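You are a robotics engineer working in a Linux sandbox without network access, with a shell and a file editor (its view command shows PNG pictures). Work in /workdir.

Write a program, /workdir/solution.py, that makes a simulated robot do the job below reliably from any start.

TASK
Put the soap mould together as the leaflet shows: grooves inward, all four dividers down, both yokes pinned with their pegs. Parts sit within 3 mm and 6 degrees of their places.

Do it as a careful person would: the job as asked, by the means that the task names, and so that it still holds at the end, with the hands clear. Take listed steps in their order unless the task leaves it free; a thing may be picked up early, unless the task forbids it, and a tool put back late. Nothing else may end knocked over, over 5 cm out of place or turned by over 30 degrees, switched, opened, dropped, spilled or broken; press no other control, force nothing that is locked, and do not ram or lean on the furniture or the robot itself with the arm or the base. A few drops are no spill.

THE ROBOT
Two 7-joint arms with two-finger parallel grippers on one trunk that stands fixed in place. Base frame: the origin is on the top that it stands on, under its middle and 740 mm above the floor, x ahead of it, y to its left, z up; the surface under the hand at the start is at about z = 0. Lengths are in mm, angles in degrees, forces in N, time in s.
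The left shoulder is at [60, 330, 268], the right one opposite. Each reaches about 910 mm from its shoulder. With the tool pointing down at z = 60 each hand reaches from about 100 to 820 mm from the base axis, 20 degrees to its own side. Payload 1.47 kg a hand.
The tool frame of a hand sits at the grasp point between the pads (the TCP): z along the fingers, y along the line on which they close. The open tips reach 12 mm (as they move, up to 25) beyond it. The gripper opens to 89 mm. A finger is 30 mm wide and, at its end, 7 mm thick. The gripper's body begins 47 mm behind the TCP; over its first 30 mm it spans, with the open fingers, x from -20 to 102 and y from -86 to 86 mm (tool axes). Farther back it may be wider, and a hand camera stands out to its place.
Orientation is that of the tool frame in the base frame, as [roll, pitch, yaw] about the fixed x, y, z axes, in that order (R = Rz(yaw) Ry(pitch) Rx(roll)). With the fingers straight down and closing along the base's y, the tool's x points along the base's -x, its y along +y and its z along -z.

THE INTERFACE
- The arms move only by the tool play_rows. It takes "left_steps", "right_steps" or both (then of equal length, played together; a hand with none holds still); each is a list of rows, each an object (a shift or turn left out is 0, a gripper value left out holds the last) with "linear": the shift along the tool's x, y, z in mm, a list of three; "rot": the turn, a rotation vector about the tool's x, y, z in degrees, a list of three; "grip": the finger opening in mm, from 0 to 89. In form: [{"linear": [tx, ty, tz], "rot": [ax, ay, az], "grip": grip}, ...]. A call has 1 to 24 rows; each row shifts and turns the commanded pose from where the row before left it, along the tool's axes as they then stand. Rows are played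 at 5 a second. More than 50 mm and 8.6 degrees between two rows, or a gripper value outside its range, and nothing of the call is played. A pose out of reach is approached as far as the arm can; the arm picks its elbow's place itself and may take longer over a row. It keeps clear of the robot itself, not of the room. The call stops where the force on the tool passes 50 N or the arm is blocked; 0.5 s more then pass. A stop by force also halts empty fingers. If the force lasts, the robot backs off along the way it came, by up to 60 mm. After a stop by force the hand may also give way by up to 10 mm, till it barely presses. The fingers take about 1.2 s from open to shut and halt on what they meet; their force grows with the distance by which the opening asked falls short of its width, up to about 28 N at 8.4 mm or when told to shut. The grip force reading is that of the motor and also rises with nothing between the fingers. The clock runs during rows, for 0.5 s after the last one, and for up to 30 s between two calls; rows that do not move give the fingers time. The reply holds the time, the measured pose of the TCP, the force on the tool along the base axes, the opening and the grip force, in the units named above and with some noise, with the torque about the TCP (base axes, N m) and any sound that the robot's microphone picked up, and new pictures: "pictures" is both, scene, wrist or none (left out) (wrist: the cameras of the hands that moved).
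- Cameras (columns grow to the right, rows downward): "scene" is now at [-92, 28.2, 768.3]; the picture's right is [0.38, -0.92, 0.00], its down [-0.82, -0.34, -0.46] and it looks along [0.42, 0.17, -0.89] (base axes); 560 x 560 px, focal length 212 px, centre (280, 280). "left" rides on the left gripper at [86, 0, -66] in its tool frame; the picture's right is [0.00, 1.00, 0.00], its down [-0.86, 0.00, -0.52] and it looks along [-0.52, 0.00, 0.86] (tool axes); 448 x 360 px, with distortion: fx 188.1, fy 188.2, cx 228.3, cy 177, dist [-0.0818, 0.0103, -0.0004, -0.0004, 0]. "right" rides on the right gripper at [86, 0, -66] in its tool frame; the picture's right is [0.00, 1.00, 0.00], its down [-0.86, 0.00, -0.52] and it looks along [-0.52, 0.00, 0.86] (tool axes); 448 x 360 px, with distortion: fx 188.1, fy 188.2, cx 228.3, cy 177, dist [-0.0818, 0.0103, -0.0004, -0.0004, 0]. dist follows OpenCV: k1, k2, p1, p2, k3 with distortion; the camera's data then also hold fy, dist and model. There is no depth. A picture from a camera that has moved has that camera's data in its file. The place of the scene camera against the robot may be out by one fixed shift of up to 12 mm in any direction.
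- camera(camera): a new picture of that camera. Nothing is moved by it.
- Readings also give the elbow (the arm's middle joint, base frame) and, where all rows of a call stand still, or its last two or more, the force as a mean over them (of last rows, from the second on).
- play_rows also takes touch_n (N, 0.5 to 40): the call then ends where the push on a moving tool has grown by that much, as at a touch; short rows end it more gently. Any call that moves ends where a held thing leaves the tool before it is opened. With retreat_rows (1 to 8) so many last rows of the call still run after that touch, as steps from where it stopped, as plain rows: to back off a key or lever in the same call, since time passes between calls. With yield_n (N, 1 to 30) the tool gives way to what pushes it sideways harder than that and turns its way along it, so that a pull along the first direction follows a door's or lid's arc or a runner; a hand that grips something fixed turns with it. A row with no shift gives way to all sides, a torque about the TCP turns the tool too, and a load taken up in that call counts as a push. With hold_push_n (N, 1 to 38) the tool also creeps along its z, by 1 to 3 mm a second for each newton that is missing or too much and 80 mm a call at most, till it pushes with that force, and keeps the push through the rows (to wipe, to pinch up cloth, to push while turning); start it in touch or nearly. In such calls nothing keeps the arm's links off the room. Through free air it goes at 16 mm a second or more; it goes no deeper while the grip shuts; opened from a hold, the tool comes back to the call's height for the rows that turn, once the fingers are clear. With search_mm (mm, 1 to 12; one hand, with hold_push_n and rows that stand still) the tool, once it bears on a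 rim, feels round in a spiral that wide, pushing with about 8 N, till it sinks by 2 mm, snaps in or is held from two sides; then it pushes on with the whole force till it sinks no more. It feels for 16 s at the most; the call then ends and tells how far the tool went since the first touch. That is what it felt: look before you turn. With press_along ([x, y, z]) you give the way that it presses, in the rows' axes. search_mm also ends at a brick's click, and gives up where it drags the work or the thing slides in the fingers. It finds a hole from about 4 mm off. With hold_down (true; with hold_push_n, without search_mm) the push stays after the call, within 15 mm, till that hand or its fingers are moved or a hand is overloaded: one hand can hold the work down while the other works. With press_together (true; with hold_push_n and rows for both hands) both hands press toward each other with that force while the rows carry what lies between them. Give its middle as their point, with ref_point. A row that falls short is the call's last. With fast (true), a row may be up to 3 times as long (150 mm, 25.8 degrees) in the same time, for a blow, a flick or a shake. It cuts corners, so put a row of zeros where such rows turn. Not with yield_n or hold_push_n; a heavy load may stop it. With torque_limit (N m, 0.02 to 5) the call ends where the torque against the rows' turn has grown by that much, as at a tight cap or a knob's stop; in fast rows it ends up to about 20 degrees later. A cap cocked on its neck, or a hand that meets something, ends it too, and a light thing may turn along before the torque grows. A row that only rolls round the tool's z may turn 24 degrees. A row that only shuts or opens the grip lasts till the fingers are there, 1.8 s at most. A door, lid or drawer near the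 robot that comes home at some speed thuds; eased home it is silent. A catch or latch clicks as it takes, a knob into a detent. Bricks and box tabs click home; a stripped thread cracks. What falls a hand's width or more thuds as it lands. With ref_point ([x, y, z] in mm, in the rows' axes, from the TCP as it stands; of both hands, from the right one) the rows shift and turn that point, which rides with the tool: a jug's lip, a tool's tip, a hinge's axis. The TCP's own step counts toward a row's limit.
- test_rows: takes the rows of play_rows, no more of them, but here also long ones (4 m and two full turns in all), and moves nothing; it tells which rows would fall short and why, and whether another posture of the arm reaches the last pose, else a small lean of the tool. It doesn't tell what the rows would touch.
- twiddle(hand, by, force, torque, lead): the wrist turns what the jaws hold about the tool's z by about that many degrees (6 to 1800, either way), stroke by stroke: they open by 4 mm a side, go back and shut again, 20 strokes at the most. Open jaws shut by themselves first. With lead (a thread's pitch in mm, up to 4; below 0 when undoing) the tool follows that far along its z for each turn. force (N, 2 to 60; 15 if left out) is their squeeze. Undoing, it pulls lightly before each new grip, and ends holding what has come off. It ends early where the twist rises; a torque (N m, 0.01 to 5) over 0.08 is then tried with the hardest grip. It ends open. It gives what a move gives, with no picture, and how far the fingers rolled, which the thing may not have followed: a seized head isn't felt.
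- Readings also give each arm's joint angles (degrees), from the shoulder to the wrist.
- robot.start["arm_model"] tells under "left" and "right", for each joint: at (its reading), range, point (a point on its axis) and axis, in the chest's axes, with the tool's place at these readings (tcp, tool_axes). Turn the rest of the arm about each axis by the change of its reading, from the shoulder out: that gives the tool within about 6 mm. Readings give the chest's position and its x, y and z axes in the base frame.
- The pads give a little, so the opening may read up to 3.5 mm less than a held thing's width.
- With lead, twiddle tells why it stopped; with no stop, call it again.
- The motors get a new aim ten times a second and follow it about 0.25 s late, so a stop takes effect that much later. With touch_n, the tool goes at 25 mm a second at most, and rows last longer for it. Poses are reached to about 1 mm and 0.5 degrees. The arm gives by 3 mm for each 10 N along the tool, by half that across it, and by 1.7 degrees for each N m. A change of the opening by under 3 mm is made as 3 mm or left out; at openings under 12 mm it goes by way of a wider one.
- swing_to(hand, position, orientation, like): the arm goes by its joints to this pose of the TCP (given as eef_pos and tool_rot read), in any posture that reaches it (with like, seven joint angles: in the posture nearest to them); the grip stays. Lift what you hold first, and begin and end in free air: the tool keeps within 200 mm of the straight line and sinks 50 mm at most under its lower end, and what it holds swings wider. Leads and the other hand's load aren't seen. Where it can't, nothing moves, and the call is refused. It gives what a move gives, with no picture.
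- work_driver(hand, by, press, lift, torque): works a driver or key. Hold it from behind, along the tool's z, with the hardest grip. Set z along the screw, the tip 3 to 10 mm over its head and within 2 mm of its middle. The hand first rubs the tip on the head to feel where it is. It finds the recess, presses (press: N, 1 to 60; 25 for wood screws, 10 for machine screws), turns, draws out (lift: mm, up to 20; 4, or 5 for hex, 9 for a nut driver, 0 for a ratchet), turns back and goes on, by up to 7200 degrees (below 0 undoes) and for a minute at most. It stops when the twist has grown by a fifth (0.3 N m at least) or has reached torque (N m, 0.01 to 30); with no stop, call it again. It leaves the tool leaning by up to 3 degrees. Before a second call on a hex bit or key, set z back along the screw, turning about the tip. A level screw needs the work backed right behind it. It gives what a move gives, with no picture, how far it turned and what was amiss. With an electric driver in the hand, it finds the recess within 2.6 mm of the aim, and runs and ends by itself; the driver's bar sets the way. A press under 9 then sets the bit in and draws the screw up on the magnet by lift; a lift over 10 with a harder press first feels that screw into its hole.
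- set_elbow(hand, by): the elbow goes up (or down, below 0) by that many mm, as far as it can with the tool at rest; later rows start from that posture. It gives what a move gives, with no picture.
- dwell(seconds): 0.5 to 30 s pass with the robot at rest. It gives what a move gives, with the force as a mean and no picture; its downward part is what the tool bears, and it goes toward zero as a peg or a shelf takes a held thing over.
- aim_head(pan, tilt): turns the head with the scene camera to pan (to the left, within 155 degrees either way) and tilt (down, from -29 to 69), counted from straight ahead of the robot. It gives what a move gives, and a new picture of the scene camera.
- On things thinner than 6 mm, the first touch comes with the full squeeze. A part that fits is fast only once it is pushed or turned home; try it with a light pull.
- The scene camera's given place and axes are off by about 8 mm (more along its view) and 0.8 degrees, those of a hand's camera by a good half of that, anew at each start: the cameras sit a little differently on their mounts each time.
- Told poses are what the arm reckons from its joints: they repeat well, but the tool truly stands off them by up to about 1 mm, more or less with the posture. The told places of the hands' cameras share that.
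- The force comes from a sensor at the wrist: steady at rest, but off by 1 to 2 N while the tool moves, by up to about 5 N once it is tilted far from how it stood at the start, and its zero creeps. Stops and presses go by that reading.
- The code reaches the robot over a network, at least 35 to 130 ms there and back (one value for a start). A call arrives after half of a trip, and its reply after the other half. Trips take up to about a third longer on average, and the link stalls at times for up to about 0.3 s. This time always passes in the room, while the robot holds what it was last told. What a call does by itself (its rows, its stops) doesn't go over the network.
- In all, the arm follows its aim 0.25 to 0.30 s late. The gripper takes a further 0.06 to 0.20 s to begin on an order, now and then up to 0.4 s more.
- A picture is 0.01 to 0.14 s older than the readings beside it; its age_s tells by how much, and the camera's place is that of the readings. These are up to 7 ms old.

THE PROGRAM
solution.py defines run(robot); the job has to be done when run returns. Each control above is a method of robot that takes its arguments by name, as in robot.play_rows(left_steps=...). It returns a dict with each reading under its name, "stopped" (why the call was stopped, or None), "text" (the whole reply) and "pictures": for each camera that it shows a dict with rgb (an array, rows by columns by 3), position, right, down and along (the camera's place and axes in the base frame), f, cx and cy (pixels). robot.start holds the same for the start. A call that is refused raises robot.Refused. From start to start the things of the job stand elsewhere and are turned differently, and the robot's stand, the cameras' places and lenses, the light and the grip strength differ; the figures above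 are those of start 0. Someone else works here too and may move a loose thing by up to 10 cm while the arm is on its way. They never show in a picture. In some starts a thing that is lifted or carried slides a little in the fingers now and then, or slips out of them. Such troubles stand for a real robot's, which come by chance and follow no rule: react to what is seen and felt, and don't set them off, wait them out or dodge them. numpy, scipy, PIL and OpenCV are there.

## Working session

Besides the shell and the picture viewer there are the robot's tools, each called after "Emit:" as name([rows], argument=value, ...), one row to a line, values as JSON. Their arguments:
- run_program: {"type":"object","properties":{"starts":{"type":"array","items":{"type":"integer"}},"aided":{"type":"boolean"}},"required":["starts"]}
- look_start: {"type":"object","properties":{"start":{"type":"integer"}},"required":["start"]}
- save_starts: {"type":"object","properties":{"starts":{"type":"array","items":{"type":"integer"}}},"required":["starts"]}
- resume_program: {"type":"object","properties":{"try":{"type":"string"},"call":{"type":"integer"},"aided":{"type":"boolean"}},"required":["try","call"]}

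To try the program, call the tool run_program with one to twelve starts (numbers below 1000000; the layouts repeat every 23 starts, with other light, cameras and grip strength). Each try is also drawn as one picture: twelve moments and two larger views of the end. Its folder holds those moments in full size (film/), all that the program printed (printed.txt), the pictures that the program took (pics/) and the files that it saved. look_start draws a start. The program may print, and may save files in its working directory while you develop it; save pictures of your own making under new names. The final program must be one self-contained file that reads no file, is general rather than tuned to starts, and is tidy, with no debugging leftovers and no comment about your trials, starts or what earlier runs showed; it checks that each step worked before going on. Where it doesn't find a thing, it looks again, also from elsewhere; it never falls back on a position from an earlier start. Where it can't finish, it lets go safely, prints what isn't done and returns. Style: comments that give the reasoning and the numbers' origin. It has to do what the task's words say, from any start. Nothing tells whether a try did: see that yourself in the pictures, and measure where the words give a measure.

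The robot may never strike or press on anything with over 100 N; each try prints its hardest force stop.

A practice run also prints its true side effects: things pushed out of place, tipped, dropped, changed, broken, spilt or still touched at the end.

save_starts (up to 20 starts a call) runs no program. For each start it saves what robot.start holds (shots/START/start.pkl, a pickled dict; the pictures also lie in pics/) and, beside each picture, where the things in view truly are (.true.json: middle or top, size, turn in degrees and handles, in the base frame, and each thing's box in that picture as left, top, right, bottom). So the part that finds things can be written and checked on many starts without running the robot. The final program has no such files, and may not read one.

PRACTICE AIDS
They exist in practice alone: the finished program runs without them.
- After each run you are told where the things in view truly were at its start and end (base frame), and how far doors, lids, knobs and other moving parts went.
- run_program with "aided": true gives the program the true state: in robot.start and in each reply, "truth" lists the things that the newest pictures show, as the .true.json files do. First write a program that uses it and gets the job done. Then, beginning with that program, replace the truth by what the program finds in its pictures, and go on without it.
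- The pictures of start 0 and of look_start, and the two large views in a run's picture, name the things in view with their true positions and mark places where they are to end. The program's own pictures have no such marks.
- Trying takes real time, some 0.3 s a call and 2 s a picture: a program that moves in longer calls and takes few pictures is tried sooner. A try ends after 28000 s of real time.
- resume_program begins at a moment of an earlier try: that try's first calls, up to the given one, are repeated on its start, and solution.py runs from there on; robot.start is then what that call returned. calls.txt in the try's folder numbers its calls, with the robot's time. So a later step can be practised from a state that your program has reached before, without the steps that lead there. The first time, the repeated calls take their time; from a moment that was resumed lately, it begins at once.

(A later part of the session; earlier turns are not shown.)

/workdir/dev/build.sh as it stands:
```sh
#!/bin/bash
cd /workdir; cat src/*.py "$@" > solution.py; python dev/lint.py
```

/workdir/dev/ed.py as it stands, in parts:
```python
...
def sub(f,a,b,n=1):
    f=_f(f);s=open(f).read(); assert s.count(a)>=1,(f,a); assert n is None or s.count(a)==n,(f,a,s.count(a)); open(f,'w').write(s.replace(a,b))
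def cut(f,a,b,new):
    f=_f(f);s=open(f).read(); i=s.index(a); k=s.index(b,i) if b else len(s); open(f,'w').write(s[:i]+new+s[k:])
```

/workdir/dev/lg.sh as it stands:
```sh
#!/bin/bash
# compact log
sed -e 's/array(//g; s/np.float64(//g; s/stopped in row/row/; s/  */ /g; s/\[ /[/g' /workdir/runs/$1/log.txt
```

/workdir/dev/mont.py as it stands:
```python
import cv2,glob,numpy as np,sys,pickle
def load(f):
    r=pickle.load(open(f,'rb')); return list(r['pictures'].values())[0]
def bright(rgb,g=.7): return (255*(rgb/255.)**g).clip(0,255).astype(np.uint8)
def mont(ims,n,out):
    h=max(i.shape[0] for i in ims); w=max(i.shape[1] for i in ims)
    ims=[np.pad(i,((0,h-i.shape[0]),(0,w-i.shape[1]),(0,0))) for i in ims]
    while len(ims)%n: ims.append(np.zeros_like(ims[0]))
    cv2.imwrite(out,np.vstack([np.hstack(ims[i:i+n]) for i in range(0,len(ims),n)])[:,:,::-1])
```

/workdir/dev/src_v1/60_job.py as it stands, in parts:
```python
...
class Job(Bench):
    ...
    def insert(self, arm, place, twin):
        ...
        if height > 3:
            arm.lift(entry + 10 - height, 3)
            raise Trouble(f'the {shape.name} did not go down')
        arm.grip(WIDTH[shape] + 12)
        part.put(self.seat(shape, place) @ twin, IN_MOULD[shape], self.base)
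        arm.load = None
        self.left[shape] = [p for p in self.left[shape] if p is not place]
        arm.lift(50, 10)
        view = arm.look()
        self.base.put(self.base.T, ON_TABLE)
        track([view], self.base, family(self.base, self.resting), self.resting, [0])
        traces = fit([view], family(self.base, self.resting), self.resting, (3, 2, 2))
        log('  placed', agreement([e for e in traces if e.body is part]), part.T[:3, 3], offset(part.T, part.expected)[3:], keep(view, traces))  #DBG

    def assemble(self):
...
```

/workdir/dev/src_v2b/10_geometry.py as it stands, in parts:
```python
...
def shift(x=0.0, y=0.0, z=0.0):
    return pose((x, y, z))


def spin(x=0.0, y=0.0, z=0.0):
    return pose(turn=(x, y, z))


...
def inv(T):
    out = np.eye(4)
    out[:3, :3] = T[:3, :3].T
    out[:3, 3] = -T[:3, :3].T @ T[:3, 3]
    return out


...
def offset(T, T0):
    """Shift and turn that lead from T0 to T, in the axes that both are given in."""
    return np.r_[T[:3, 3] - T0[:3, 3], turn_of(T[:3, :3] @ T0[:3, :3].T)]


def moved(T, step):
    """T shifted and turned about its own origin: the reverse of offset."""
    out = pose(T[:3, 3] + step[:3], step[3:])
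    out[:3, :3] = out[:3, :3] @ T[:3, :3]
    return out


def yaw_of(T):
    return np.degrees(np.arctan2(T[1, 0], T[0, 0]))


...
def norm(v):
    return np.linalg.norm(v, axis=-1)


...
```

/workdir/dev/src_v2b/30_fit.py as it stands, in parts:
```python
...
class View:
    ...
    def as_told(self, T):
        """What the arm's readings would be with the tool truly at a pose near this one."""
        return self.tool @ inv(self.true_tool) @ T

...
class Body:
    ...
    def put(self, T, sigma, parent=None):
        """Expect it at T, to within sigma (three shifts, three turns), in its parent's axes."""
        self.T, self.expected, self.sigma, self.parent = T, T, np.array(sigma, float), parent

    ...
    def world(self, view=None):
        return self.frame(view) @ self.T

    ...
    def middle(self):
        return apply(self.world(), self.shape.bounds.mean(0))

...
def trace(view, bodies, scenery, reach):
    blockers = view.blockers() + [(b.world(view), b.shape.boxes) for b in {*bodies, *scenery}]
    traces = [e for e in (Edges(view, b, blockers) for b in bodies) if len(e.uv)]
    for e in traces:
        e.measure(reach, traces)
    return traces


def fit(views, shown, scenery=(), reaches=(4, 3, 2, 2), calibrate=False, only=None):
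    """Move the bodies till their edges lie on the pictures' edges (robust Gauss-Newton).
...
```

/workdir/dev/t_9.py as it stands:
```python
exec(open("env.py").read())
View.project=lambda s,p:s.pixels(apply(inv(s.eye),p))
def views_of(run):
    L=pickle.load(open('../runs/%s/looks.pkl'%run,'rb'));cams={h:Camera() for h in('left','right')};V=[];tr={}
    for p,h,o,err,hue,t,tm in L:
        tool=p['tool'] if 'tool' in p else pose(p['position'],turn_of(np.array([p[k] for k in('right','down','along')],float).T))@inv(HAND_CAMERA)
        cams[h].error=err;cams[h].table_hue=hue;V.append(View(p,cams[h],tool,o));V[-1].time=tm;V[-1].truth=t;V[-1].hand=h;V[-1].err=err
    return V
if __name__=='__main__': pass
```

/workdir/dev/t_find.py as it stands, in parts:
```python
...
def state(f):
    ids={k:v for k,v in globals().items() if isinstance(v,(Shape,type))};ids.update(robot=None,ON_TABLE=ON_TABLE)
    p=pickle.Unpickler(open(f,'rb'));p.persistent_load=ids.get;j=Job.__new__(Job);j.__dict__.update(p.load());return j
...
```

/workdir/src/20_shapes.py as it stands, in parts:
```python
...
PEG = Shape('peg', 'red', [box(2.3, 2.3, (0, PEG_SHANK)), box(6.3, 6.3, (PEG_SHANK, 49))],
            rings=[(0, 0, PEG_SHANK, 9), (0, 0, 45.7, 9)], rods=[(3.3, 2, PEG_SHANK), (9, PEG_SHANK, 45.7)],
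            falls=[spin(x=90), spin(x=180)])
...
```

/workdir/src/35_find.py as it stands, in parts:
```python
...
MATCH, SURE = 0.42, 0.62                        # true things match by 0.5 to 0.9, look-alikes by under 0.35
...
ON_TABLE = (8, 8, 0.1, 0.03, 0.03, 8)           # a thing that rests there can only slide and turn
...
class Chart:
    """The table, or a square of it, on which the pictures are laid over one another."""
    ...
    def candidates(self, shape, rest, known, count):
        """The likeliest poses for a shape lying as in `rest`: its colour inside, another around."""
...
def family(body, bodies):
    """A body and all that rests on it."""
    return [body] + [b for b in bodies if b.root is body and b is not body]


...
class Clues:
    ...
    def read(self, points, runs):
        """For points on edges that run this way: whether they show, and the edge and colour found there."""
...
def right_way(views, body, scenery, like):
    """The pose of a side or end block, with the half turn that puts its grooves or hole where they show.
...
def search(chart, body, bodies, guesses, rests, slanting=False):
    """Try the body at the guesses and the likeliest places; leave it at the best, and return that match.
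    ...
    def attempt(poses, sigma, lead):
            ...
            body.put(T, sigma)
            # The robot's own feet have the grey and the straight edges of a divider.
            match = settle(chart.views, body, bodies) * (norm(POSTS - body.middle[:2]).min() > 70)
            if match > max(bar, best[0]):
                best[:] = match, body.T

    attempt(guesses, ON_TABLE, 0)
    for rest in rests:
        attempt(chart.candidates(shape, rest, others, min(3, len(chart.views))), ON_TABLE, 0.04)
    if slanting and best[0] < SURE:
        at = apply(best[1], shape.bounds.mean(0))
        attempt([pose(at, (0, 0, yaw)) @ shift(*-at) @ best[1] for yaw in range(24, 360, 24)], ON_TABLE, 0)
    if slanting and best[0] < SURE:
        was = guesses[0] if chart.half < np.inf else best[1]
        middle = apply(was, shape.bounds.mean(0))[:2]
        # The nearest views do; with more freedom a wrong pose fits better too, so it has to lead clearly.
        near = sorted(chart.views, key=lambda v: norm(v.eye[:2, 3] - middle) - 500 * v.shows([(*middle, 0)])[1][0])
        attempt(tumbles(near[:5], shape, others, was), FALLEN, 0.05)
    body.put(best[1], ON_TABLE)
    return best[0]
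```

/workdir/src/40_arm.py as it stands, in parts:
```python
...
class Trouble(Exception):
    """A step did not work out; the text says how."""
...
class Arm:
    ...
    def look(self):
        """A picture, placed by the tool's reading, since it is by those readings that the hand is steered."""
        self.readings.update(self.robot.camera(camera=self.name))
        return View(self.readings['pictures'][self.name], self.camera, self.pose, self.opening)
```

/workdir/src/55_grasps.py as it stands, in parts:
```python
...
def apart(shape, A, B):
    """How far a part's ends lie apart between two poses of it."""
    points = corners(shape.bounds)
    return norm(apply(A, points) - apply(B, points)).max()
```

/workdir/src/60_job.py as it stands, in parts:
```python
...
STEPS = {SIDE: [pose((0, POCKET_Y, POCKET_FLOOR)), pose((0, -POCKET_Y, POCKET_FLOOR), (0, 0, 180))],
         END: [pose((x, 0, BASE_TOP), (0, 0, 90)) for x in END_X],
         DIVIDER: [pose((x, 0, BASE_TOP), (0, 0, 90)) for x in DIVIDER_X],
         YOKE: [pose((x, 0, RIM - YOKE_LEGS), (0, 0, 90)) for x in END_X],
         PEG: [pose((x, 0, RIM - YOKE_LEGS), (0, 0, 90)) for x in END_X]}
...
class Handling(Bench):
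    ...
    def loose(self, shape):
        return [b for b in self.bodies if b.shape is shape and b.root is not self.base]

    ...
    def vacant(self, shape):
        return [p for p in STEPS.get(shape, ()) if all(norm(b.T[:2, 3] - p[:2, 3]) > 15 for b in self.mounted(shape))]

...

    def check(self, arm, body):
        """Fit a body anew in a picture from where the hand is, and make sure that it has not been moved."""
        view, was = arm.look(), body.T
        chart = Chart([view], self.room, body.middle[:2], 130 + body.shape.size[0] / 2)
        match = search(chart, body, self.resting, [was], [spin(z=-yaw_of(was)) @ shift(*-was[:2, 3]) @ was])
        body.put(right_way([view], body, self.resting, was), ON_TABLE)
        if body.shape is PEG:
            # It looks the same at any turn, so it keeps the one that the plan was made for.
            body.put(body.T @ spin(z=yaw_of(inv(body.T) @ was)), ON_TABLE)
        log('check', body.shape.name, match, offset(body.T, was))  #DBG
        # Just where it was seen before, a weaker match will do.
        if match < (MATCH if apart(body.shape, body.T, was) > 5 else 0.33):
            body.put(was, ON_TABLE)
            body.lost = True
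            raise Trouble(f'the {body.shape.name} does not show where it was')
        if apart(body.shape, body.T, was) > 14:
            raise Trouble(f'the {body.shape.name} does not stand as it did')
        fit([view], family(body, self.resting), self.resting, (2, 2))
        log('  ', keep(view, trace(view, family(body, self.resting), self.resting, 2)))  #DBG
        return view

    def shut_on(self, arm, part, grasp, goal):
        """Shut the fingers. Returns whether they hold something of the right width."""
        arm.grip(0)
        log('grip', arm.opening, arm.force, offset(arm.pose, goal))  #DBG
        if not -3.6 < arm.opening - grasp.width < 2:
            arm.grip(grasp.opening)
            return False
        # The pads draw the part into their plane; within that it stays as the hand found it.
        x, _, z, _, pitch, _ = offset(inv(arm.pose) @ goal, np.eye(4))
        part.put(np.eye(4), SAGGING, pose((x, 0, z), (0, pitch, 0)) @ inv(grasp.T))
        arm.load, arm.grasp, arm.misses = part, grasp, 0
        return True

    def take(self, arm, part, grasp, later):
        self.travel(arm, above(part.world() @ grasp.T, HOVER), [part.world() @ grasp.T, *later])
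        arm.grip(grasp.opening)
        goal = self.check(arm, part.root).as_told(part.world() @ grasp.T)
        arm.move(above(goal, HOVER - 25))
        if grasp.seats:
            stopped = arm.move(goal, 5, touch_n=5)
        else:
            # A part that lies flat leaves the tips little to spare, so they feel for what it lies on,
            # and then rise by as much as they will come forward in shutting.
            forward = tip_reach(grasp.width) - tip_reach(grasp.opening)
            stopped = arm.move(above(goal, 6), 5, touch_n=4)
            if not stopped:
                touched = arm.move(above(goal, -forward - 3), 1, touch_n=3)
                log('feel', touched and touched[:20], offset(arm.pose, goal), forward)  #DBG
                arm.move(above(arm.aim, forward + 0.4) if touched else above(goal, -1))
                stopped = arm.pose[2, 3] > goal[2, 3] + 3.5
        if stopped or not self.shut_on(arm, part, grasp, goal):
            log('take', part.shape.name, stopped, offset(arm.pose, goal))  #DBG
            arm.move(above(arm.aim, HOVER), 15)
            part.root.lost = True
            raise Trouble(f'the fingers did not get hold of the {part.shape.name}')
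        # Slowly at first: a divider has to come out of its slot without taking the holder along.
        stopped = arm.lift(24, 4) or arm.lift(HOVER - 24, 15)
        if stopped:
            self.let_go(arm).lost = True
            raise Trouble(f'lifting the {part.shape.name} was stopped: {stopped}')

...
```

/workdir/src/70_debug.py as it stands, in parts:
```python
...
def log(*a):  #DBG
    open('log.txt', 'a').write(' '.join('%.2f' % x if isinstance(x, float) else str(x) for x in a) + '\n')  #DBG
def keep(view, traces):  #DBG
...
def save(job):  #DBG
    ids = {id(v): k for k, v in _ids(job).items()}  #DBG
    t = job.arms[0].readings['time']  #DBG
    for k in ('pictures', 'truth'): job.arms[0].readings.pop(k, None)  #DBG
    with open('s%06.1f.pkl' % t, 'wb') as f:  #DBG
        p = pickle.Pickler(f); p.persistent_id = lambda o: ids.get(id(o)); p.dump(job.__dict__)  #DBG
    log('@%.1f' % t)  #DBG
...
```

```bash
cd /workdir; bash dev/lg.sh 030_start15 | awk '/^room/{r=1} r' | cut -c1-170 | head -150
```

```text
room [-74. -606.] [766. 834.] [[2.92, 2.45, 3.42, -0.12, 0.14, 0.21]), [-1.99, 1.07, -1.46, 0.02, -0.07, 0.48])]
@61.4
JOLT grooved side [-5.56 47.43 7.76]
JOLT grooved side [-37.46 73.97 4.9 ]
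plan grooved side 1.07 ('right', 'take', [252.31, -209.84, 64.81]), [-0., 0., -1.]), 88.90411922631972)) 0s
 marks [4. 0. 0. -3.44]
check grooved side 0.54 [12.54 -8.42 -0.02 -0. -0.01 -7.71]
TROUBLE the grooved side does not stand as it did
@100.4
plan grooved side 1.15 ('right', 'take', [264.84, -218.25, 64.79]), [0., -0., -1.]), -98.80315830378369)) 0s
 marks [4. 0. 0. -3.78]
check grooved side 0.72 [-1.64 0.01 0.01 0. 0. 0.05]
 k001
grip 16.00 [0.6 -0.1 0.2] [-0. 0.68 -0.37 -0.1 0.02 0.05]
@119.7
JOLT mould base [-13.61 -27.37 6.26]
plan grooved side 0.15 ('right', 'insert', [310.74, 91.59, 75.24]), [-0., -0., -1.]), -86.83516188948788)) 0s
 regard 0.42 [-0.11 -0.55 0.27 0.77 0. 0.65]
 base 0.67 [10.86 6.53 -6.29]
 k002
 regard 0.73 [-0.16 -0.49 -0.19 0.64 0.04 -0.13]
 base 0.49 [-0.03 0. 0.08]
 k003
 down False [-0.1 0.3 0.5] 3.73
TROUBLE the grooved side did not go down
@148.4
plan grooved side 24.21 ('right', 'put_down', [409.44, -438.79, 64.66]), [0. , -0.01, -1. ]), 0.13380047859114141)) 1s
put [0.66 0.39 1.34 0.04 0.14 -0.03] [0. -0.2 -1.4]
@167.4
plan grooved side 0.38 ('right', 'take', [410. , -440. , 64.84]), [-0., 0., -1.]), -7.016709298534876e-15)) 0s
 marks [4. 0. 0. -3.86]
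check grooved side 0.72 [0.15 0.14 -0.03 0. 0. -0.09]
 k004
grip 16.00 [0. 0.3 0. ] [0.19 0.07 -0.06 -0.1 -0. 0.19]
@182.1
plan grooved side 0.31 ('right', 'insert', [230.67, 97.44, 75.55]), [0., 0., -1.]), 86.93624903185747)) 0s
 regard 0.68 [-0.19 -0.36 -0.24 0.54 0.05 -0.15]
 base 0.58 [2.05 1.07 -0.07]
TROUBLE the mould does not show where it was
@189.4
find mould base 0.82 [279.69 114.55 -0.29] -93.22 [-0. 0. 1.] 4
@216.1
plan grooved side 3.04 ('right', 'insert', [326.06, 111.63, 75.73]), [-0.01, -0. , -1. ]), -93.06517082487576)) 0s
 regard 0.62 [-0.14 -0.53 -1.48 0.61 0.04 -0.24]
 base 0.87 [-2.27 1.14 0.04]
 k005
 regard 0.73 [0.12 -0.48 -0.13 0.6 0.13 -0.11]
 base 0.57 [-0.04 -0. 0.03]
 k006
 short right 6.83 None [56.3 19.4 2.4 117.4 -0.1 42.9 151.5] 
 down False [0.1 0.3 0.1] 7.84
TROUBLE the grooved side did not go down
@251.4
plan grooved side 24.62 ('right', 'put_down', [409.92, -438.84, 64.91]), [0. , -0.01, -1. ]), 0.105980097175558)) 1s
put [0.98 0.34 -0.91 0.1 0.33 -0.31] [0.3 0.1 0.5]
@270.6
plan grooved side 0.79 ('right', 'take', [410. , -440. , 64.84]), [0., 0., -1.]), 180.0)) 0s
 marks [4. 0. 0. -4.]
check grooved side 0.68 [0.63 1.81 0. -0. -0. -0.47]
 k007
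grip 16.00 [0. 0. 0.] [0.29 -0.11 -0.07 0.1 0.02 -0.03]
@288.5
plan grooved side 0.30 ('right', 'insert', [322.83, 112.83, 75.55]), [0., 0., -1.]), 86.79813863941125)) 0s
 regard 0.44 [0.2 0.41 0.06 -0.56 0.03 0.28]
 base 0.70 [0.96 0.16 0.14]
 k008
 regard 0.55 [0.35 0.36 -0.05 -0.38 0.02 -0.19]
 base 0.45 [0.84 -0.07 -0.12]
 k009
 short right 6.39 None [59.1 18.8 -0.2 118.4 -0.3 41.7 -27.9] 
 down False [-0.1 -0.4 0.1] 7.69
TROUBLE the grooved side did not go down
@320.4
plan grooved side 26.34 ('right', 'put_down', [409.91, -440.81, 64.84]), [0. , 0.01, -1. ]), -179.83017459890038)) 1s
put [0.39 0.81 -0.24 -0.17 0.4 -0.07] [0.2 -0.2 0.9]
@341.8
plan grooved side 1.43 ('left', 'take', [168.43, 509.29, 64.54]), [-0., 0., -1.]), 97.09447859158486)) 0s
 marks [0. -0.1 0. -1.07]
check grooved side 0.22 [35.49 -15.8 -0.02 -0. -0.01 -4.93]
TROUBLE the grooved side does not show where it was
@354.2
 marks [14.97 -0.82 1.69 -12.62]
find grooved side 0.79 [205.45 435.1 0.01] 92.12 [0. -0. 1.] 4
@373.8
plan grooved side 2.15 ('right', 'take', [410. , -440. , 64.84]), [0., 0., -1.]), 180.0)) 1s
 marks [4. 0. 0. -3.77]
check grooved side 0.66 [0.16 1.01 0.01 -0. -0. -0.11]
 k010
grip 16.00 [0. -0.7 0.2] [-0.03 -0.01 0.19 0. 0.22 0.21]
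@396.9
plan grooved side 1.68 ('right', 'insert', [233.63, 118.03, 75.82]), [0., -0., -1.]), -93.11522917278755)) 0s
 regard 0.29 [-0.17 0.67 0.32 -0.65 -0.05 1.13]
 base 0.77 [-1.25 -0.27 0.04]
 k011
 regard 0.52 [0.13 -0.13 -0.4 -1.25 -0. -0.02]
 base 0.56 [-0.1 -0. -0.12]
 k012
 in 4 [-0.8 -0.04 0.29] [1.04 0.49 4.47 -0.11 0.36 -0.01]
TROUBLE the grooved side did not go down
@424.6
plan grooved side 25.83 ('right', 'put_down', [451.18, -39.54, 65.5 ]), [-0.01, -0.01, -1. ]), -59.91299461228209)) 3s
put [0.12 -0.06 -0. -0.18 -0.43 0.02] [-0.1 -0.4 -0.8]
@443.8
plan grooved side 0.41 ('left', 'take', [450. , -40. , 64.84]), [-0., 0., -1.]), -60.00000000000001)) 0s
 marks [4. 0. 0. -4.]
check grooved side 0.74 [1.59 -0.97 0. 0. 0. 0.01]
 k013
grip 16.00 [0.1 0.3 0.3] [0.11 0.48 0.16 -0.2 0.12 -0.12]
@466.4
plan grooved side 0.15 ('left', 'insert', [323.07, 112.46, 75.87]), [0., 0., -1.]), 86.82820276508532)) 0s
 regard 0.35 [0.3 0.42 -0.62 -0.47 0.05 0.24]
 base 0.73 [2.66 -0.65 -0.01]
 k014
 regard 0.55 [0.21 0.37 -0.04 -0.36 -0.01 -0.07]
 base 0.44 [0.08 -0.01 0.06]
 k015
 short left 6.82 None [36.7 -8. 3.4 152.7 0.1 35.3 127. ] 
 down False [-0.1 0.1 0.3] 8.31
TROUBLE the grooved side did not go down
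@495.1
plan grooved side 24.88 ('left', 'put_down', [410.78, 80.16, 65.03]), [-0.01, -0. , -1. ]), -89.92792480874205)) 1s
put [-0.18 -0.16 -1.33 -0.28 0.05 -0.17] [-0.3 0.5 2.4]
@513.9
plan grooved side 0.50 ('left', 'take', [410. , 80. , 64.84]), [-0., -0., -1.]), 89.99999999999999)) 0s
 marks [4. 0. 0. -4.]
check grooved side 0.79 [0.83 -1.15 -0.02 -0. 0. -0.27]
 k016
grip 16.00 [-0.2 0.5 0.1] [-0.03 0.08 -0.09 -0.2 0.1 0.17]
@532.0
plan grooved side 0.15 ('left', 'insert', [325.63, 112.02, 75.6 ]), [0., 0., -1.]), -93.13583903006575)) 0s
 regard 0.51 [0.03 -0.35 0.12 0.63 0.08 0.67]
 base 0.82 [-1.04 0.63 0. ]
 k017
 regard 0.77 [-0. -0.45 -0.12 0.45 0.13 -0.03]
 base 0.52 [0.13 -0.01 -0.07]
 k018
 in 4 [-1.51 -0.18 0.77] [-0.27 0.3 4.66 -0.07 0.56 0.15]
TROUBLE the grooved side did not go down
@558.8
plan grooved side 25.58 ('left', 'put_down', [409.04, 79.93, 64.87]), [0.01, -0. , -1. ]), 90.0335231381798)) 1s
put [1.06 -0.83 0.53 -0.23 0.25 -0.33] [0.1 1.1 -0.7]
@579.0
plan grooved side 0.93 ('left', 'take', [410. , 80. , 64.84]), [0., 0., -1.]), -90.00000000000001)) 0s
 marks [3.99 0. 0. -3.99]
check grooved side 0.92 [-0.47 38.89 -0.01 0. 0. 0.12]
TROUBLE the grooved side does not stand as it did
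@588.0
plan grooved side 1.13 ('left', 'take', [409.53, 118.89, 64.83]), [-0., 0., -1.]), 90.12097992405533)) 0s
 marks [4. 0. 0. -4.]
check grooved side 0.92 [1.38 -0.81 0. -0. 0. -0.1 ]
```

```bash
cd /workdir/dev; cat kk.py; python kk.py 2 0,0,448,360 030_start15:1 030_start15:2 030_start15:5 030_start15:8; ls -la a.png; bash lg.sh 030_start15 | awk '/^@588/{r=1} r' | cut -c1-150 | head -60
```

```text
import sys,cv2
from mont import mont
# kk.py cols x0,y0,x1,y1 run:k ...
n=int(sys.argv[1]);x0,y0,x1,y1=map(int,sys.argv[2].split(','))
mont([cv2.imread('../runs/%s/k%03d.jpg'%(a.split(':')[0],int(a.split(':')[1])))[y0:y1,x0:x1,::-1] for a in sys.argv[3:]],n,'a.png')
-rw-r--r-- 1 agent agent 681788 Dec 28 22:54 a.png
@588.0
plan grooved side 1.13 ('left', 'take', [409.53, 118.89, 64.83]), [-0., 0., -1.]), 90.12097992405533)) 0s
 marks [4. 0. 0. -4.]
check grooved side 0.92 [1.38 -0.81 0. -0. 0. -0.1 ]
 k019
grip 16.00 [-0.3 1.3 0.5] [0.19 -0.39 0.16 0.01 0.1 -0.13]
@606.2
plan grooved side 0.66 ('left', 'insert', [233.51, 117.92, 75.71]), [0., -0., -1.]), 86.81825936641741)) 0s
 regard 0.59 [-0.35 -0.3 -0.63 0.52 0.01 0.06]
 base 0.76 [1.07 -1.37 0.15]
 k020
 regard 0.73 [-0.2 -0.1 -0.13 0.7 -0.01 -0.02]
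 base 0.51 [-0.03 0. -0.07]
 k021
 down False [0.1 1.6 1.2] 0.35
 k022
 placed grooved side 0.93 [-0.04 -45.72 11.09] [-0.01 -0.01 0.1 ] height 0.47
 marks [4. 0. 0. -1.59]
@634.4
JOLT grooved side [-26.49 10.85 3.5 ]
plan grooved side 5.62 ('left', 'take', [174.93, 486.67, 67.89]), [0.03, -0.26, -0.97]), -84.37856651282142)) 0s
 marks [2. 0. 0. -1.71]
check grooved side 0.56 [24.53 28.51 -0.03 0. -0.01 -3.47]
TROUBLE the grooved side does not stand as it did
@646.2
plan grooved side 6.01 ('left', 'take', [202. , 513.4 , 64.83]), [0., 0., -1.]), -87.84288843546499)) 0s
 marks [4. 0. 0. -3.85]
check grooved side 0.72 [-0.35 0.38 -0.01 -0. 0. 0.1 ]
 k023
grip 16.00 [0.2 0.8 0.2] [0.12 -0.39 0.72 -0.21 0.12 0.14]
@661.2
plan grooved side 2.03 ('left', 'insert', [325.36, 75.57, 76.39]), [0., 0., -1.]), 86.4159156003846)) 0s
 regard 0.50 [0.15 0.23 -0.91 -0.41 -0.1 -0.06]
 base 0.84 [0.13 -0.15 0.03]
 k024
 regard 0.66 [0.06 0.49 -0.18 -0.3 -0.04 -0.16]
 base 0.59 [0.42 0.52 -0.04]
 k025
 short left 6.47 None [40.8 -3.7 3.9 147.8 -1. 36.1 132.1] 
 down False [-0.4 1. 0.4] 7.98
TROUBLE the grooved side did not go down
@693.7
plan grooved side 31.13 ('left', 'put_down', [409.27, 41.4 , 65.71]), [0.01, 0. , -1. ]), 90.1638717956833)) 3s
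put [0.43 -0.4 -1.01 0.15 0.1 -0.16] [-0.5 1.3 0.6]
@712.0
plan grooved side 3.99 ('right', 'take', [410. , 41. , 64.84]), [-0., -0., -1.]), 89.99999999999999)) 2s
 marks [3.62 0. 0. -3.75]
check grooved side 0.66 [-1.12 -6.13 -0.05 0.01 0. -0.13]
 k026
grip 16.00 [0.1 -0.2 0. ] [0.01 0.01 -0.12 -0.22 -0. 0.04]
@736.3
plan grooved side 2.13 ('right', 'insert', [325.56, 75.38, 75.56]), [0., -0., -1.]), 86.38779779650933)) 0s
 regard 0.46 [-0. 0.35 -2.57 -0.5 0.01 -0.18]
 base 0.87 [-1.32 1.17 0.15]
 k027
 regard 0.60 [-0.03 0.31 -0.1 -0.61 -0.03 -0.24]
 base 0.60 [-0.06 -0.07 -0.07]
 k028
 down False [-0.3 -0.1 0.9] 0.96
 k029
```

```bash
cd /workdir; for s in 5 12 14; do echo == $s; bash dev/lg.sh 030_start$s | awk '/^room/{r=1} r' | grep -E "^JOLT|^check|^TROUBLE|^find|^ base .*\[.*[0-9][0-9]\.[0-9]" | cut -c1-80 | awk '/^check/{split($0,a,"["); split(a[2],v," "); if (v[1]^2+v[2]^2<9) next} 1'; done
```

```text
== 5
JOLT grooved side [16.88 -58.98 -7.32]
JOLT grooved side [46.14 1.37 3.66]
check grooved side 0.67 [-25.02 19.98 -0.02 -0.01 -0.03 7.37]
TROUBLE the grooved side does not stand as it did
check grooved side 0.64 [-46.49 12.61 66.01 -2.22 179.97 -0. ]
TROUBLE the grooved side does not stand as it did
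check grooved side 0.59 [1.66 6.08 0.02 -0. 0. -0.13]
TROUBLE the grooved side did not go down
check grooved side 0.73 [-2.39 -4.02 0.01 0. -0. -0.15]
TROUBLE the grooved side did not go down
check grooved side 0.79 [-19.95 -34.78 -0. -0. 0. 0.2 ]
TROUBLE the grooved side does not stand as it did
JOLT grooved side [75.92 -15.4 2.57]
check grooved side 0.47 [-73.9 115.12 -66.02 -0.62 180. -0.01]
TROUBLE the grooved side does not stand as it did
check grooved side 0.33 [-0.58 -36.26 0.02 -0. -0. -0.05]
TROUBLE the grooved side does not show where it was
find grooved side 0.73 [128.04 529.28 0.16] 88.90 [-0. 0. 1.] 4
JOLT end block [-24.64 24.82 -2.7 ]
JOLT end block [12.85 27.15 2.03]
check end block 0.80 [-13.6 -27.95 0.05 0. -0.01 -2.21]
TROUBLE the end block does not stand as it did
check end block 0.83 [-27.86 76.51 0.05 -0.02 -0. 86.29]
TROUBLE the end block does not stand as it did
check end block 0.58 [52.47 -100.93 0.04 -0.01 -0.01 -83.75]
TROUBLE the end block does not stand as it did
JOLT divider holder [-25.06 22.92 7.18]
check divider holder 0.77 [25.38 -23.12 -0.03 -0.03 0.01 -7.25]
TROUBLE the divider holder does not stand as it did
JOLT mould base [9.9 -50.57 -4.03]
TROUBLE the mould does not show where it was
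find mould base 0.77 [311.62 275.11 -0.19] 172.49 [0. -0. 1.] 4
JOLT divider holder [-20.01 -50.28 -7.85]
check divider holder 0.81 [19.7 50.88 0.22 0.02 -0.01 7.76]
TROUBLE the divider holder does not stand as it did
JOLT divider holder [26.62 33.06 -1.25]
check divider holder 0.83 [-27.11 -32.97 0.04 0. 0.02 1.23]
TROUBLE the divider holder does not stand as it did
JOLT divider holder [85.58 -41.1 -7.43]
check divider holder 0.89 [-84.99 40.44 0.08 0.02 0. 7.56]
TROUBLE the divider holder does not stand as it did
TROUBLE the divider did not go down
JOLT yoke [52.28 6.29 2.08]
JOLT yoke [-73.09 -59.83 6.66]
check yoke 0.76 [72.41 59.64 0.04 -0. -0. -6.7 ]
TROUBLE the yoke does not stand as it did
JOLT yoke [81.44 -34.14 0.95]
check yoke 0.53 [-126.07 3.18 0. -0. 0.01 -2.91]
TROUBLE the yoke does not stand as it did
check yoke 0.76 [-5.42 17.38 0.12 0. 0. -0.2 ]
TROUBLE the yoke does not stand as it did
check yoke 0.94 [-2.2 7.55 0.07 -0. -0. -0.13]
JOLT peg [-39.11 -29.14 -7.84]
JOLT peg [-40.76 23.73 2.52]
TROUBLE the peg does not show where it was
find peg 0.65 [497.73 134.91 0.01] 30.67 [0. -0. 1.] 4
JOLT peg [35.15 4.36 -3.81]
check peg 0.76 [5.9 -28.15 -0.01 0. 0. 0. ]
TROUBLE the peg does not stand as it did
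== 12
JOLT end block [-33.9 28.65 -1.73]
JOLT end block [33.17 38.24 3.94]
check end block 0.28 [32.4 -5.26 -0.01 0. -0.02 0.82]
TROUBLE the end block does not show where it was
find end block 0.79 [355.04 729.94 0.01] -86.43 [0. -0. 1.] 4
JOLT mould base [-29.17 7.59 -3.45]
TROUBLE the mould does not show where it was
find mould base 0.87 [293.83 314.56 0.02] 92.93 [-0. -0. 1.] 4
check end block 0.70 [-33.56 -39.45 -0.02 -0.01 0. -3.58]
TROUBLE the end block does not stand as it did
JOLT divider holder [91.86 24.75 5.75]
check divider holder 0.88 [-92.12 -24.48 -0.06 0. 0.01 -5.72]
TROUBLE the divider holder does not stand as it did
JOLT divider holder [26.45 -21.05 -0.11]
check divider holder 0.86 [-26.63 21.14 -0.06 0. -0.01 0.02]
TROUBLE the divider holder does not stand as it did
JOLT peg [7.56 -54.66 6.05]
JOLT peg [33.85 54.57 1.14]
check peg 0.86 [-8.14 55.91 -0. -0. 0. -0. ]
TROUBLE the peg does not stand as it did
check peg 0.78 [-34.33 -55.15 -0. -0. -0. -0. ]
TROUBLE the peg does not stand as it did
JOLT peg [-26.24 -35.63 -6.61]
check peg 0.47 [27.19 36.17 -0. 0. 0. -0. ]
TROUBLE the peg does not stand as it did
== 14
JOLT grooved side [77.47 -17. -3.41]
check grooved side 0.32 [-60.16 51.98 -0.07 0. 0.02 3.29]
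TROUBLE the grooved side does not show where it was
find grooved side 0.88 [142.66 599.62 -0.21] 63.51 [0. 0. 1.] 4
JOLT end block [-1.08 70.02 -3.77]
JOLT end block [-25.03 13.47 2.23]
check end block 0.74 [1.19 -70.71 0.01 -0. 0. 3.71]
TROUBLE the end block does not stand as it did
check end block 0.76 [25.32 -14.06 0. -0. 0.01 -2.39]
TROUBLE the end block does not stand as it did
JOLT divider holder [38.72 -34.69 2.35]
check divider holder 0.91 [-39.08 34.49 0.16 -0. -0. -2.44]
TROUBLE the divider holder does not stand as it did
JOLT mould base [29.14 -74.09 2.1 ]
TROUBLE the mould does not show where it was
find mould base 0.71 [222.86 303.41 -0.18] 82.09 [-0. -0. 1.] 4
JOLT divider holder [-39.88 35.68 5.73]
check divider holder 0.90 [40.38 -35.76 0.05 0.01 0.01 -5.77]
TROUBLE the divider holder does not stand as it did
JOLT yoke [-32.97 -17.55 -6. ]
check yoke 0.92 [33.04 17.37 0.03 0. 0. -173.95]
TROUBLE the yoke does not stand as it did
JOLT peg [-78.91 -12.95 -4.22]
JOLT peg [31.33 -33.06 6.7 ]
check peg 0.33 [-139.26 -39.78 -0. 0. 0. 0. ]
TROUBLE the peg does not show where it was
find peg 0.80 [374.23 -121.64 0.01] -119.90 [-0. 0. 1.] 4
JOLT peg [15.29 -37.52 2.87]
check peg 0.81 [63.88 50.79 -0.01 0. 0. 0. ]
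TROUBLE the peg does not stand as it did
```

```bash
cd /workdir/dev; python kk.py 2 0,0,896,720 030_start15:1 030_start15:2 030_start15:8 030_start15:29; python -c "
from PIL import Image
im=Image.open('a.png'); print(im.size); im.resize((im.width*3//4,im.height*3//4)).save('a.png')"
```

```text
(1792, 1440)
```

View /workdir/dev/a.png

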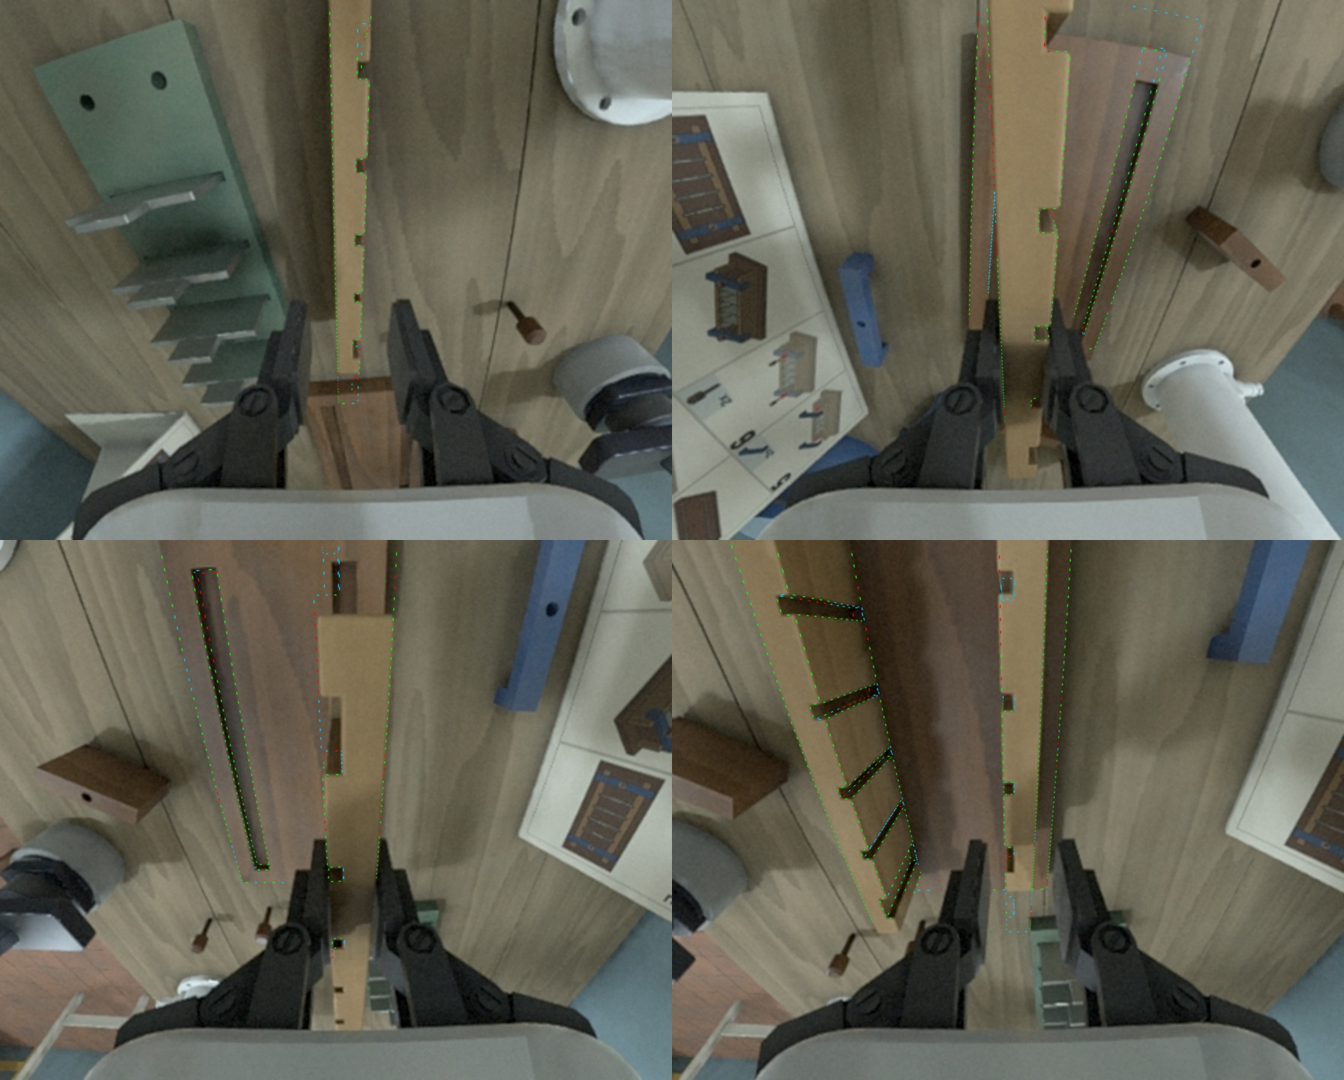

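```bash
cd /workdir/dev; cat t_rec.py ed.py; cp -r ../src src_v2c; bash lg.sh 030_start15 | grep placed
```

```text
exec(open("t_find.py").read().split("def one")[0])
class Out(Exception): pass
def cases(runs):
    C=[]
    for run in runs:
        txt=open('../runs/%s/log.txt'%run).read().split('\n@')[1:]
        for a,b in zip(txt,txt[1:]):
            if 'slipped' in a: C.append((run,float(b.split()[0])))
    return C
def one(c):
    run,t=c;j=state('../runs/%s/s%06.1f.pkl'%c);V=[v for v in views_of(run) if v.time>t+.1][:4];V0=list(V)
    for v in V: v.camera=[a for a in j.arms if a.name==v.hand][0].camera
    b=[b for b in j.bodies if b.lost][0];M=[];t0=time.time()
    def look_at(*a):
        if not V: raise Out
        return [V.pop(0)]
    j.look_at=look_at;globals()['log']=lambda *a:M.append(a[2])
    try: j.recover(b)
    except (Out,Trouble): pass
    T=[x for v in V0 for x in v.truth if SH.get(x['name']) is b.shape and all(norm(o.middle-x['centre'])>9 for o in j.resting if o is not b)]
    tr=min(T,key=lambda x:norm(x['centre']-b.middle)) if T else None
    s='%s %.0f %s %.2f err %s tilt %.0f/%s %.0fs'%(run[2:],t,b.shape.name,M[0],tr and round(norm(tr['centre']-b.middle)),np.degrees(np.arccos(b.world()[2,2].clip(-1,1))),tr and tr['tilt'],time.time()-t0)
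    if PLAN and M[0]>MATCH:
        t0=time.time();b.lost=False;j.strains.clear();st=j.pick([b],lambda p:seating_grasps(p.shape)+lifting_grasps(p,j.resting),np.inf);s+=' plan %.0f %.0fs'%(st.cost,time.time()-t0)
    return s
PLAN=os.environ.get('PLAN')
if __name__=='__main__':
  from multiprocessing import Pool
  cv2.setNumThreads(0)
  C=[(a.split(':')[0],float(a.split(':')[1])) for a in sys.argv[1:] if ':' in a]+cases([a for a in sys.argv[1:] if ':' not in a])
  for s in Pool(2).imap(one,C): print(s,flush=True)
import glob
def _f(f): return glob.glob('/workdir/src/'+f+'*')[0]
def sub(f,a,b,n=1):
    f=_f(f);s=open(f).read(); assert s.count(a)>=1,(f,a); assert n is None or s.count(a)==n,(f,a,s.count(a)); open(f,'w').write(s.replace(a,b))
def cut(f,a,b,new):
    f=_f(f);s=open(f).read(); i=s.index(a); k=s.index(b,i) if b else len(s); open(f,'w').write(s[:i]+new+s[k:])
 placed grooved side 0.93 [-0.04 -45.72 11.09] [-0.01 -0.01 0.1 ] height 0.47
 placed grooved side 0.71 [-0.74 45.65 11.07] [0.01 -0. -0.29] height 4.54
 placed end block 0.89 [104.21 -0.13 20.02] [-0. 0.22 -0.1 ] height -0.10
```

```bash
cd /workdir/dev; sed -n '1,/^def one/p' t_find.py
```

```text
exec(open("t_9.py").read().split("if __name__")[0])
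class J: pass
_G=Grasp
class Grasp(_G):
    def __new__(c,*a): return _G.__new__(c,*(a if len(a)==5 else (*a[:3],a[2]+18,a[3])))
def state(f):
    ids={k:v for k,v in globals().items() if isinstance(v,(Shape,type))};ids.update(robot=None,ON_TABLE=ON_TABLE)
    p=pickle.Unpickler(open(f,'rb'));p.persistent_load=ids.get;j=Job.__new__(Job);j.__dict__.update(p.load());return j
def one(a):
```

```bash
cd /workdir/dev; cat > e1.py <<'E'
exec(open('ed.py').read())
sub('35',"""        attempt(chart.candidates(shape, rest, others, min(3, len(chart.views))), ON_TABLE, 0.04)
""","""        attempt(chart.candidates(shape, rest, others, min(3, len(chart.views))), ON_TABLE, 0.04)
    # A long thing matches fairly well anywhere along its length, above all one groove (39 mm) further on.
    if shape.size[0] > 100:
        attempt([best[1] @ shift(19.5 * k) for k in range(-5, 6) if k], ON_TABLE, 0.04)
""")
cut('60','    def check(self','    def shut_on','''    def check(self, view, body, scenery):
        """Fit a body anew in a picture from where the hand is, and make sure that it has not been moved."""
        shape, was = body.shape, body.T
        chart = Chart([view], self.room, body.middle[:2], 130 + shape.size[0] / 2)
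        match = search(chart, body, scenery, [was], [spin(z=-yaw_of(was)) @ shift(*-was[:2, 3]) @ was])
        body.put(right_way([view], body, scenery, was), ON_TABLE)
        if shape is PEG:
            # It looks the same at any turn, so it keeps the one that the plan was made for.
            body.put(body.T @ spin(z=yaw_of(inv(body.T) @ was)), ON_TABLE)
        log('check', shape.name, match, offset(body.T, was))  #DBG
        # Just where it was seen before, a weaker match will do. A thing that has moved needs more than one picture.
        away = apart(shape, body.T, was)
        if away > 14 or match < (MATCH if away > 5 else 0.33):
            body.put(body.T if match > MATCH else was, ON_TABLE)
            body.lost = True
            raise Trouble(f'the {shape.name} does not show where it was')

''')
sub('60',"""        goal = self.check(arm, part.root).as_told(part.world() @ grasp.T)
""","""        view = arm.look()
        self.check(view, part.root, self.resting)
        fit([view], family(part.root, self.resting), self.resting, (2, 2))
        log('  ', keep(view, trace(view, family(part.root, self.resting), self.resting, 2)))  #DBG
        goal = view.as_told(part.world() @ grasp.T)
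""")
E
python e1.py; bash build.sh
cat > t_mv.py <<'E'
exec(open("t_find.py").read().split("def one")[0])
import re,copy
def cases(runs,kind):
    C=[]
    for run in runs:
        txt=open('../runs/%s/log.txt'%run).read().split('\n@')[1:]
        for a,b in zip(txt,txt[1:]):
            if "'%s'"%kind in a and 'TROUBLE' not in a and 'JOLT' not in a:
                m=re.search(r"^plan (.*?) [\d.]+ .*?array\(\[(.*?)\]",a,re.M)
                C.append((run,float(a.split()[0]),kind,m.group(1),np.array(m.group(2).split(','),float)))
    return C
def one(c):
    run,t,kind,name,goal=c;j=state('../runs/%s/s%06.1f.pkl'%(run,t));v=[v for v in views_of(run) if v.time>t+.1][0]
    arm=[a for a in j.arms if a.name==v.hand][0];v.camera=arm.camera
    M=[];globals()['log']=lambda *a:M.append(a)
    if kind=='take': b=min(j.loose(SH2[name]),key=lambda b:norm(b.middle[:2]-goal[:2])).root;sc=j.resting
    else: b=j.base;sc=j.resting+[arm.load]
    T0=b.T.copy();r=np.random.default_rng(int(t*10));out=[];ref=None;t0=time.time()
    for k in range(NJ):
        a=r.uniform(0,2*np.pi);d=r.uniform(8,100)
        if k==0: T=T0
        elif k%2: T=T0@shift(r.choice([-1,1])*r.choice([d,39+r.normal(0,3)]),r.normal(0,3))
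        else: T=shift(d*np.cos(a),d*np.sin(a))@T0
        b.put(T,ON_TABLE);b.lost=False
        try: j.check(v,b,sc);res=apart(b.shape,b.T,ref) if k else apart(b.shape,b.T,T0)
        except Trouble: res=None
        m=[x for x in M if x[0]=='check'][-1][2]
        if k==0: ref=b.T.copy();out.append('%.2f/%s'%(m,res and '%.1f'%res))
        elif res is not None and res>1.5: out.append('WRONG(%s m%.2f e%.0f)'%(np.round((inv(T0)@T)[:2,3]),m,res))
        else: out.append('.' if res is None else '+')
    return '%s %.0f %s n%d '%(run[2:],t,b.shape.name[-8:],12-sum(len(j.vacant(s)) for s in STEPS))+' '.join(out)+' %.1fs'%((time.time()-t0)/NJ)
SH2={s.name:s for s in STEPS};NJ=int(os.environ.get('NJ',6))
if __name__=='__main__':
  from multiprocessing import Pool
  cv2.setNumThreads(0)
  for s in Pool(2).imap(one,cases(sys.argv[2:],sys.argv[1])): print(s,flush=True)
E
export OMP_NUM_THREADS=1; time python t_mv.py insert 029_start24 029_start29 2>&1 | tail -30
```

```text
lint ok
unused: ['HOLDER_FLOOR']
9_start24 110 uld base n0 0.75/0.9 . . . . . 1.2s
9_start24 160 uld base n1 0.82/1.2 . + . + . 1.8s
9_start24 212 uld base n2 0.85/0.3 . . . . . 1.9s
9_start24 264 uld base n3 0.77/1.6 . . . . . 2.0s
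9_start24 357 uld base n4 0.83/0.8 . . . . . 2.1s
9_start24 407 uld base n5 0.84/0.5 . . . . . 2.4s
9_start24 461 uld base n6 0.78/1.7 . . . . . 2.5s
9_start24 548 uld base n7 0.80/1.2 . . . . . 2.6s
9_start24 607 uld base n8 0.77/1.7 . . . . . 2.5s
9_start24 644 uld base n9 0.79/1.5 . . . . . 2.5s
9_start24 692 uld base n10 0.86/1.3 . . . . . 2.7s
9_start24 731 uld base n11 0.71/None . . . . . 2.5s
9_start29 108 uld base n0 0.78/0.7 . + WRONG([43. -3.] m0.75 e39) . . 1.2s
9_start29 161 uld base n1 0.84/1.0 . . . . . 1.7s
9_start29 216 uld base n2 0.86/0.3 . . . . . 1.9s
9_start29 316 uld base n3 0.82/0.9 . . . . . 1.8s
9_start29 369 uld base n4 0.80/None . . . . . 2.2s
9_start29 422 uld base n5 0.82/0.5 + . . . . 2.2s
9_start29 481 uld base n6 0.87/0.5 . . . . . 2.4s
9_start29 532 uld base n7 0.77/0.5 . . . . . 2.8s
9_start29 590 uld base n8 0.81/0.5 . . . . . 2.4s
9_start29 627 uld base n9 0.84/0.7 . . . . . 2.7s
9_start29 670 uld base n10 0.82/0.8 . . . . . 2.8s
9_start29 715 uld base n11 0.40/None WRONG([-39.  -0.] m0.39 e38) . . . . 2.8s
real	2m47.598s
user	5m10.660s
sys	0m6.670s
```

```bash
cd /workdir/dev; for x in "029_start24 731" "029_start29 369" "029_start29 71[45]" "029_start29 108"; do set -- $x; bash lg.sh $1 | grep -A7 "^@$2" | cut -c1-130; done
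```

```text
@731.4
plan peg 1.64 ('right', 'insert', [127.49, -120.38, 121.56]), [-0.22, -0.14, -0.97]), 33.983072019826004)) 0s
 regard 0.37 [-0.06 0.01 0.46 -0. 0. -0. ]
 base 0.90 [0.39 0.84 -0.07]
 k048
 regard 0.40 [-0.05 -0.03 0.67 0. 0.01 0. ]
 base 0.67 [-0.34 -0.27 0.02]
 k049
@714.7
plan peg 1.13 ('right', 'insert', [164.98, -90.03, 122.6 ]), [-0.49, 0.09, -0.86]), -10.075938242210855)) 1s
 regard 0.39 [-0.06 -0.11 0.52 0.02 -0. -0. ]
 base 0.88 [-0.12 0.6 -0.07]
 k047
 regard 0.42 [-0.06 -0.06 0.63 0. -0. -0. ]
 base 0.70 [-0.15 -0.12 0.06]
 k048
@108.3
plan grooved side 0.09 ('right', 'insert', [221.36, 8.48, 79.69]), [-0.04, -0.25, -0.97]), 80.91379089488223)) 0s
 regard 0.60 [0.19 0.12 0.46 -0.12 -0.2 0.13]
 base 0.83 [0.25 -0.65 0. ]
 k002
 regard 0.74 [0.15 0.02 0.54 -0.1 -0.17 0.03]
 base 0.56 [-0.19 0.55 -0.09]
 k003
```

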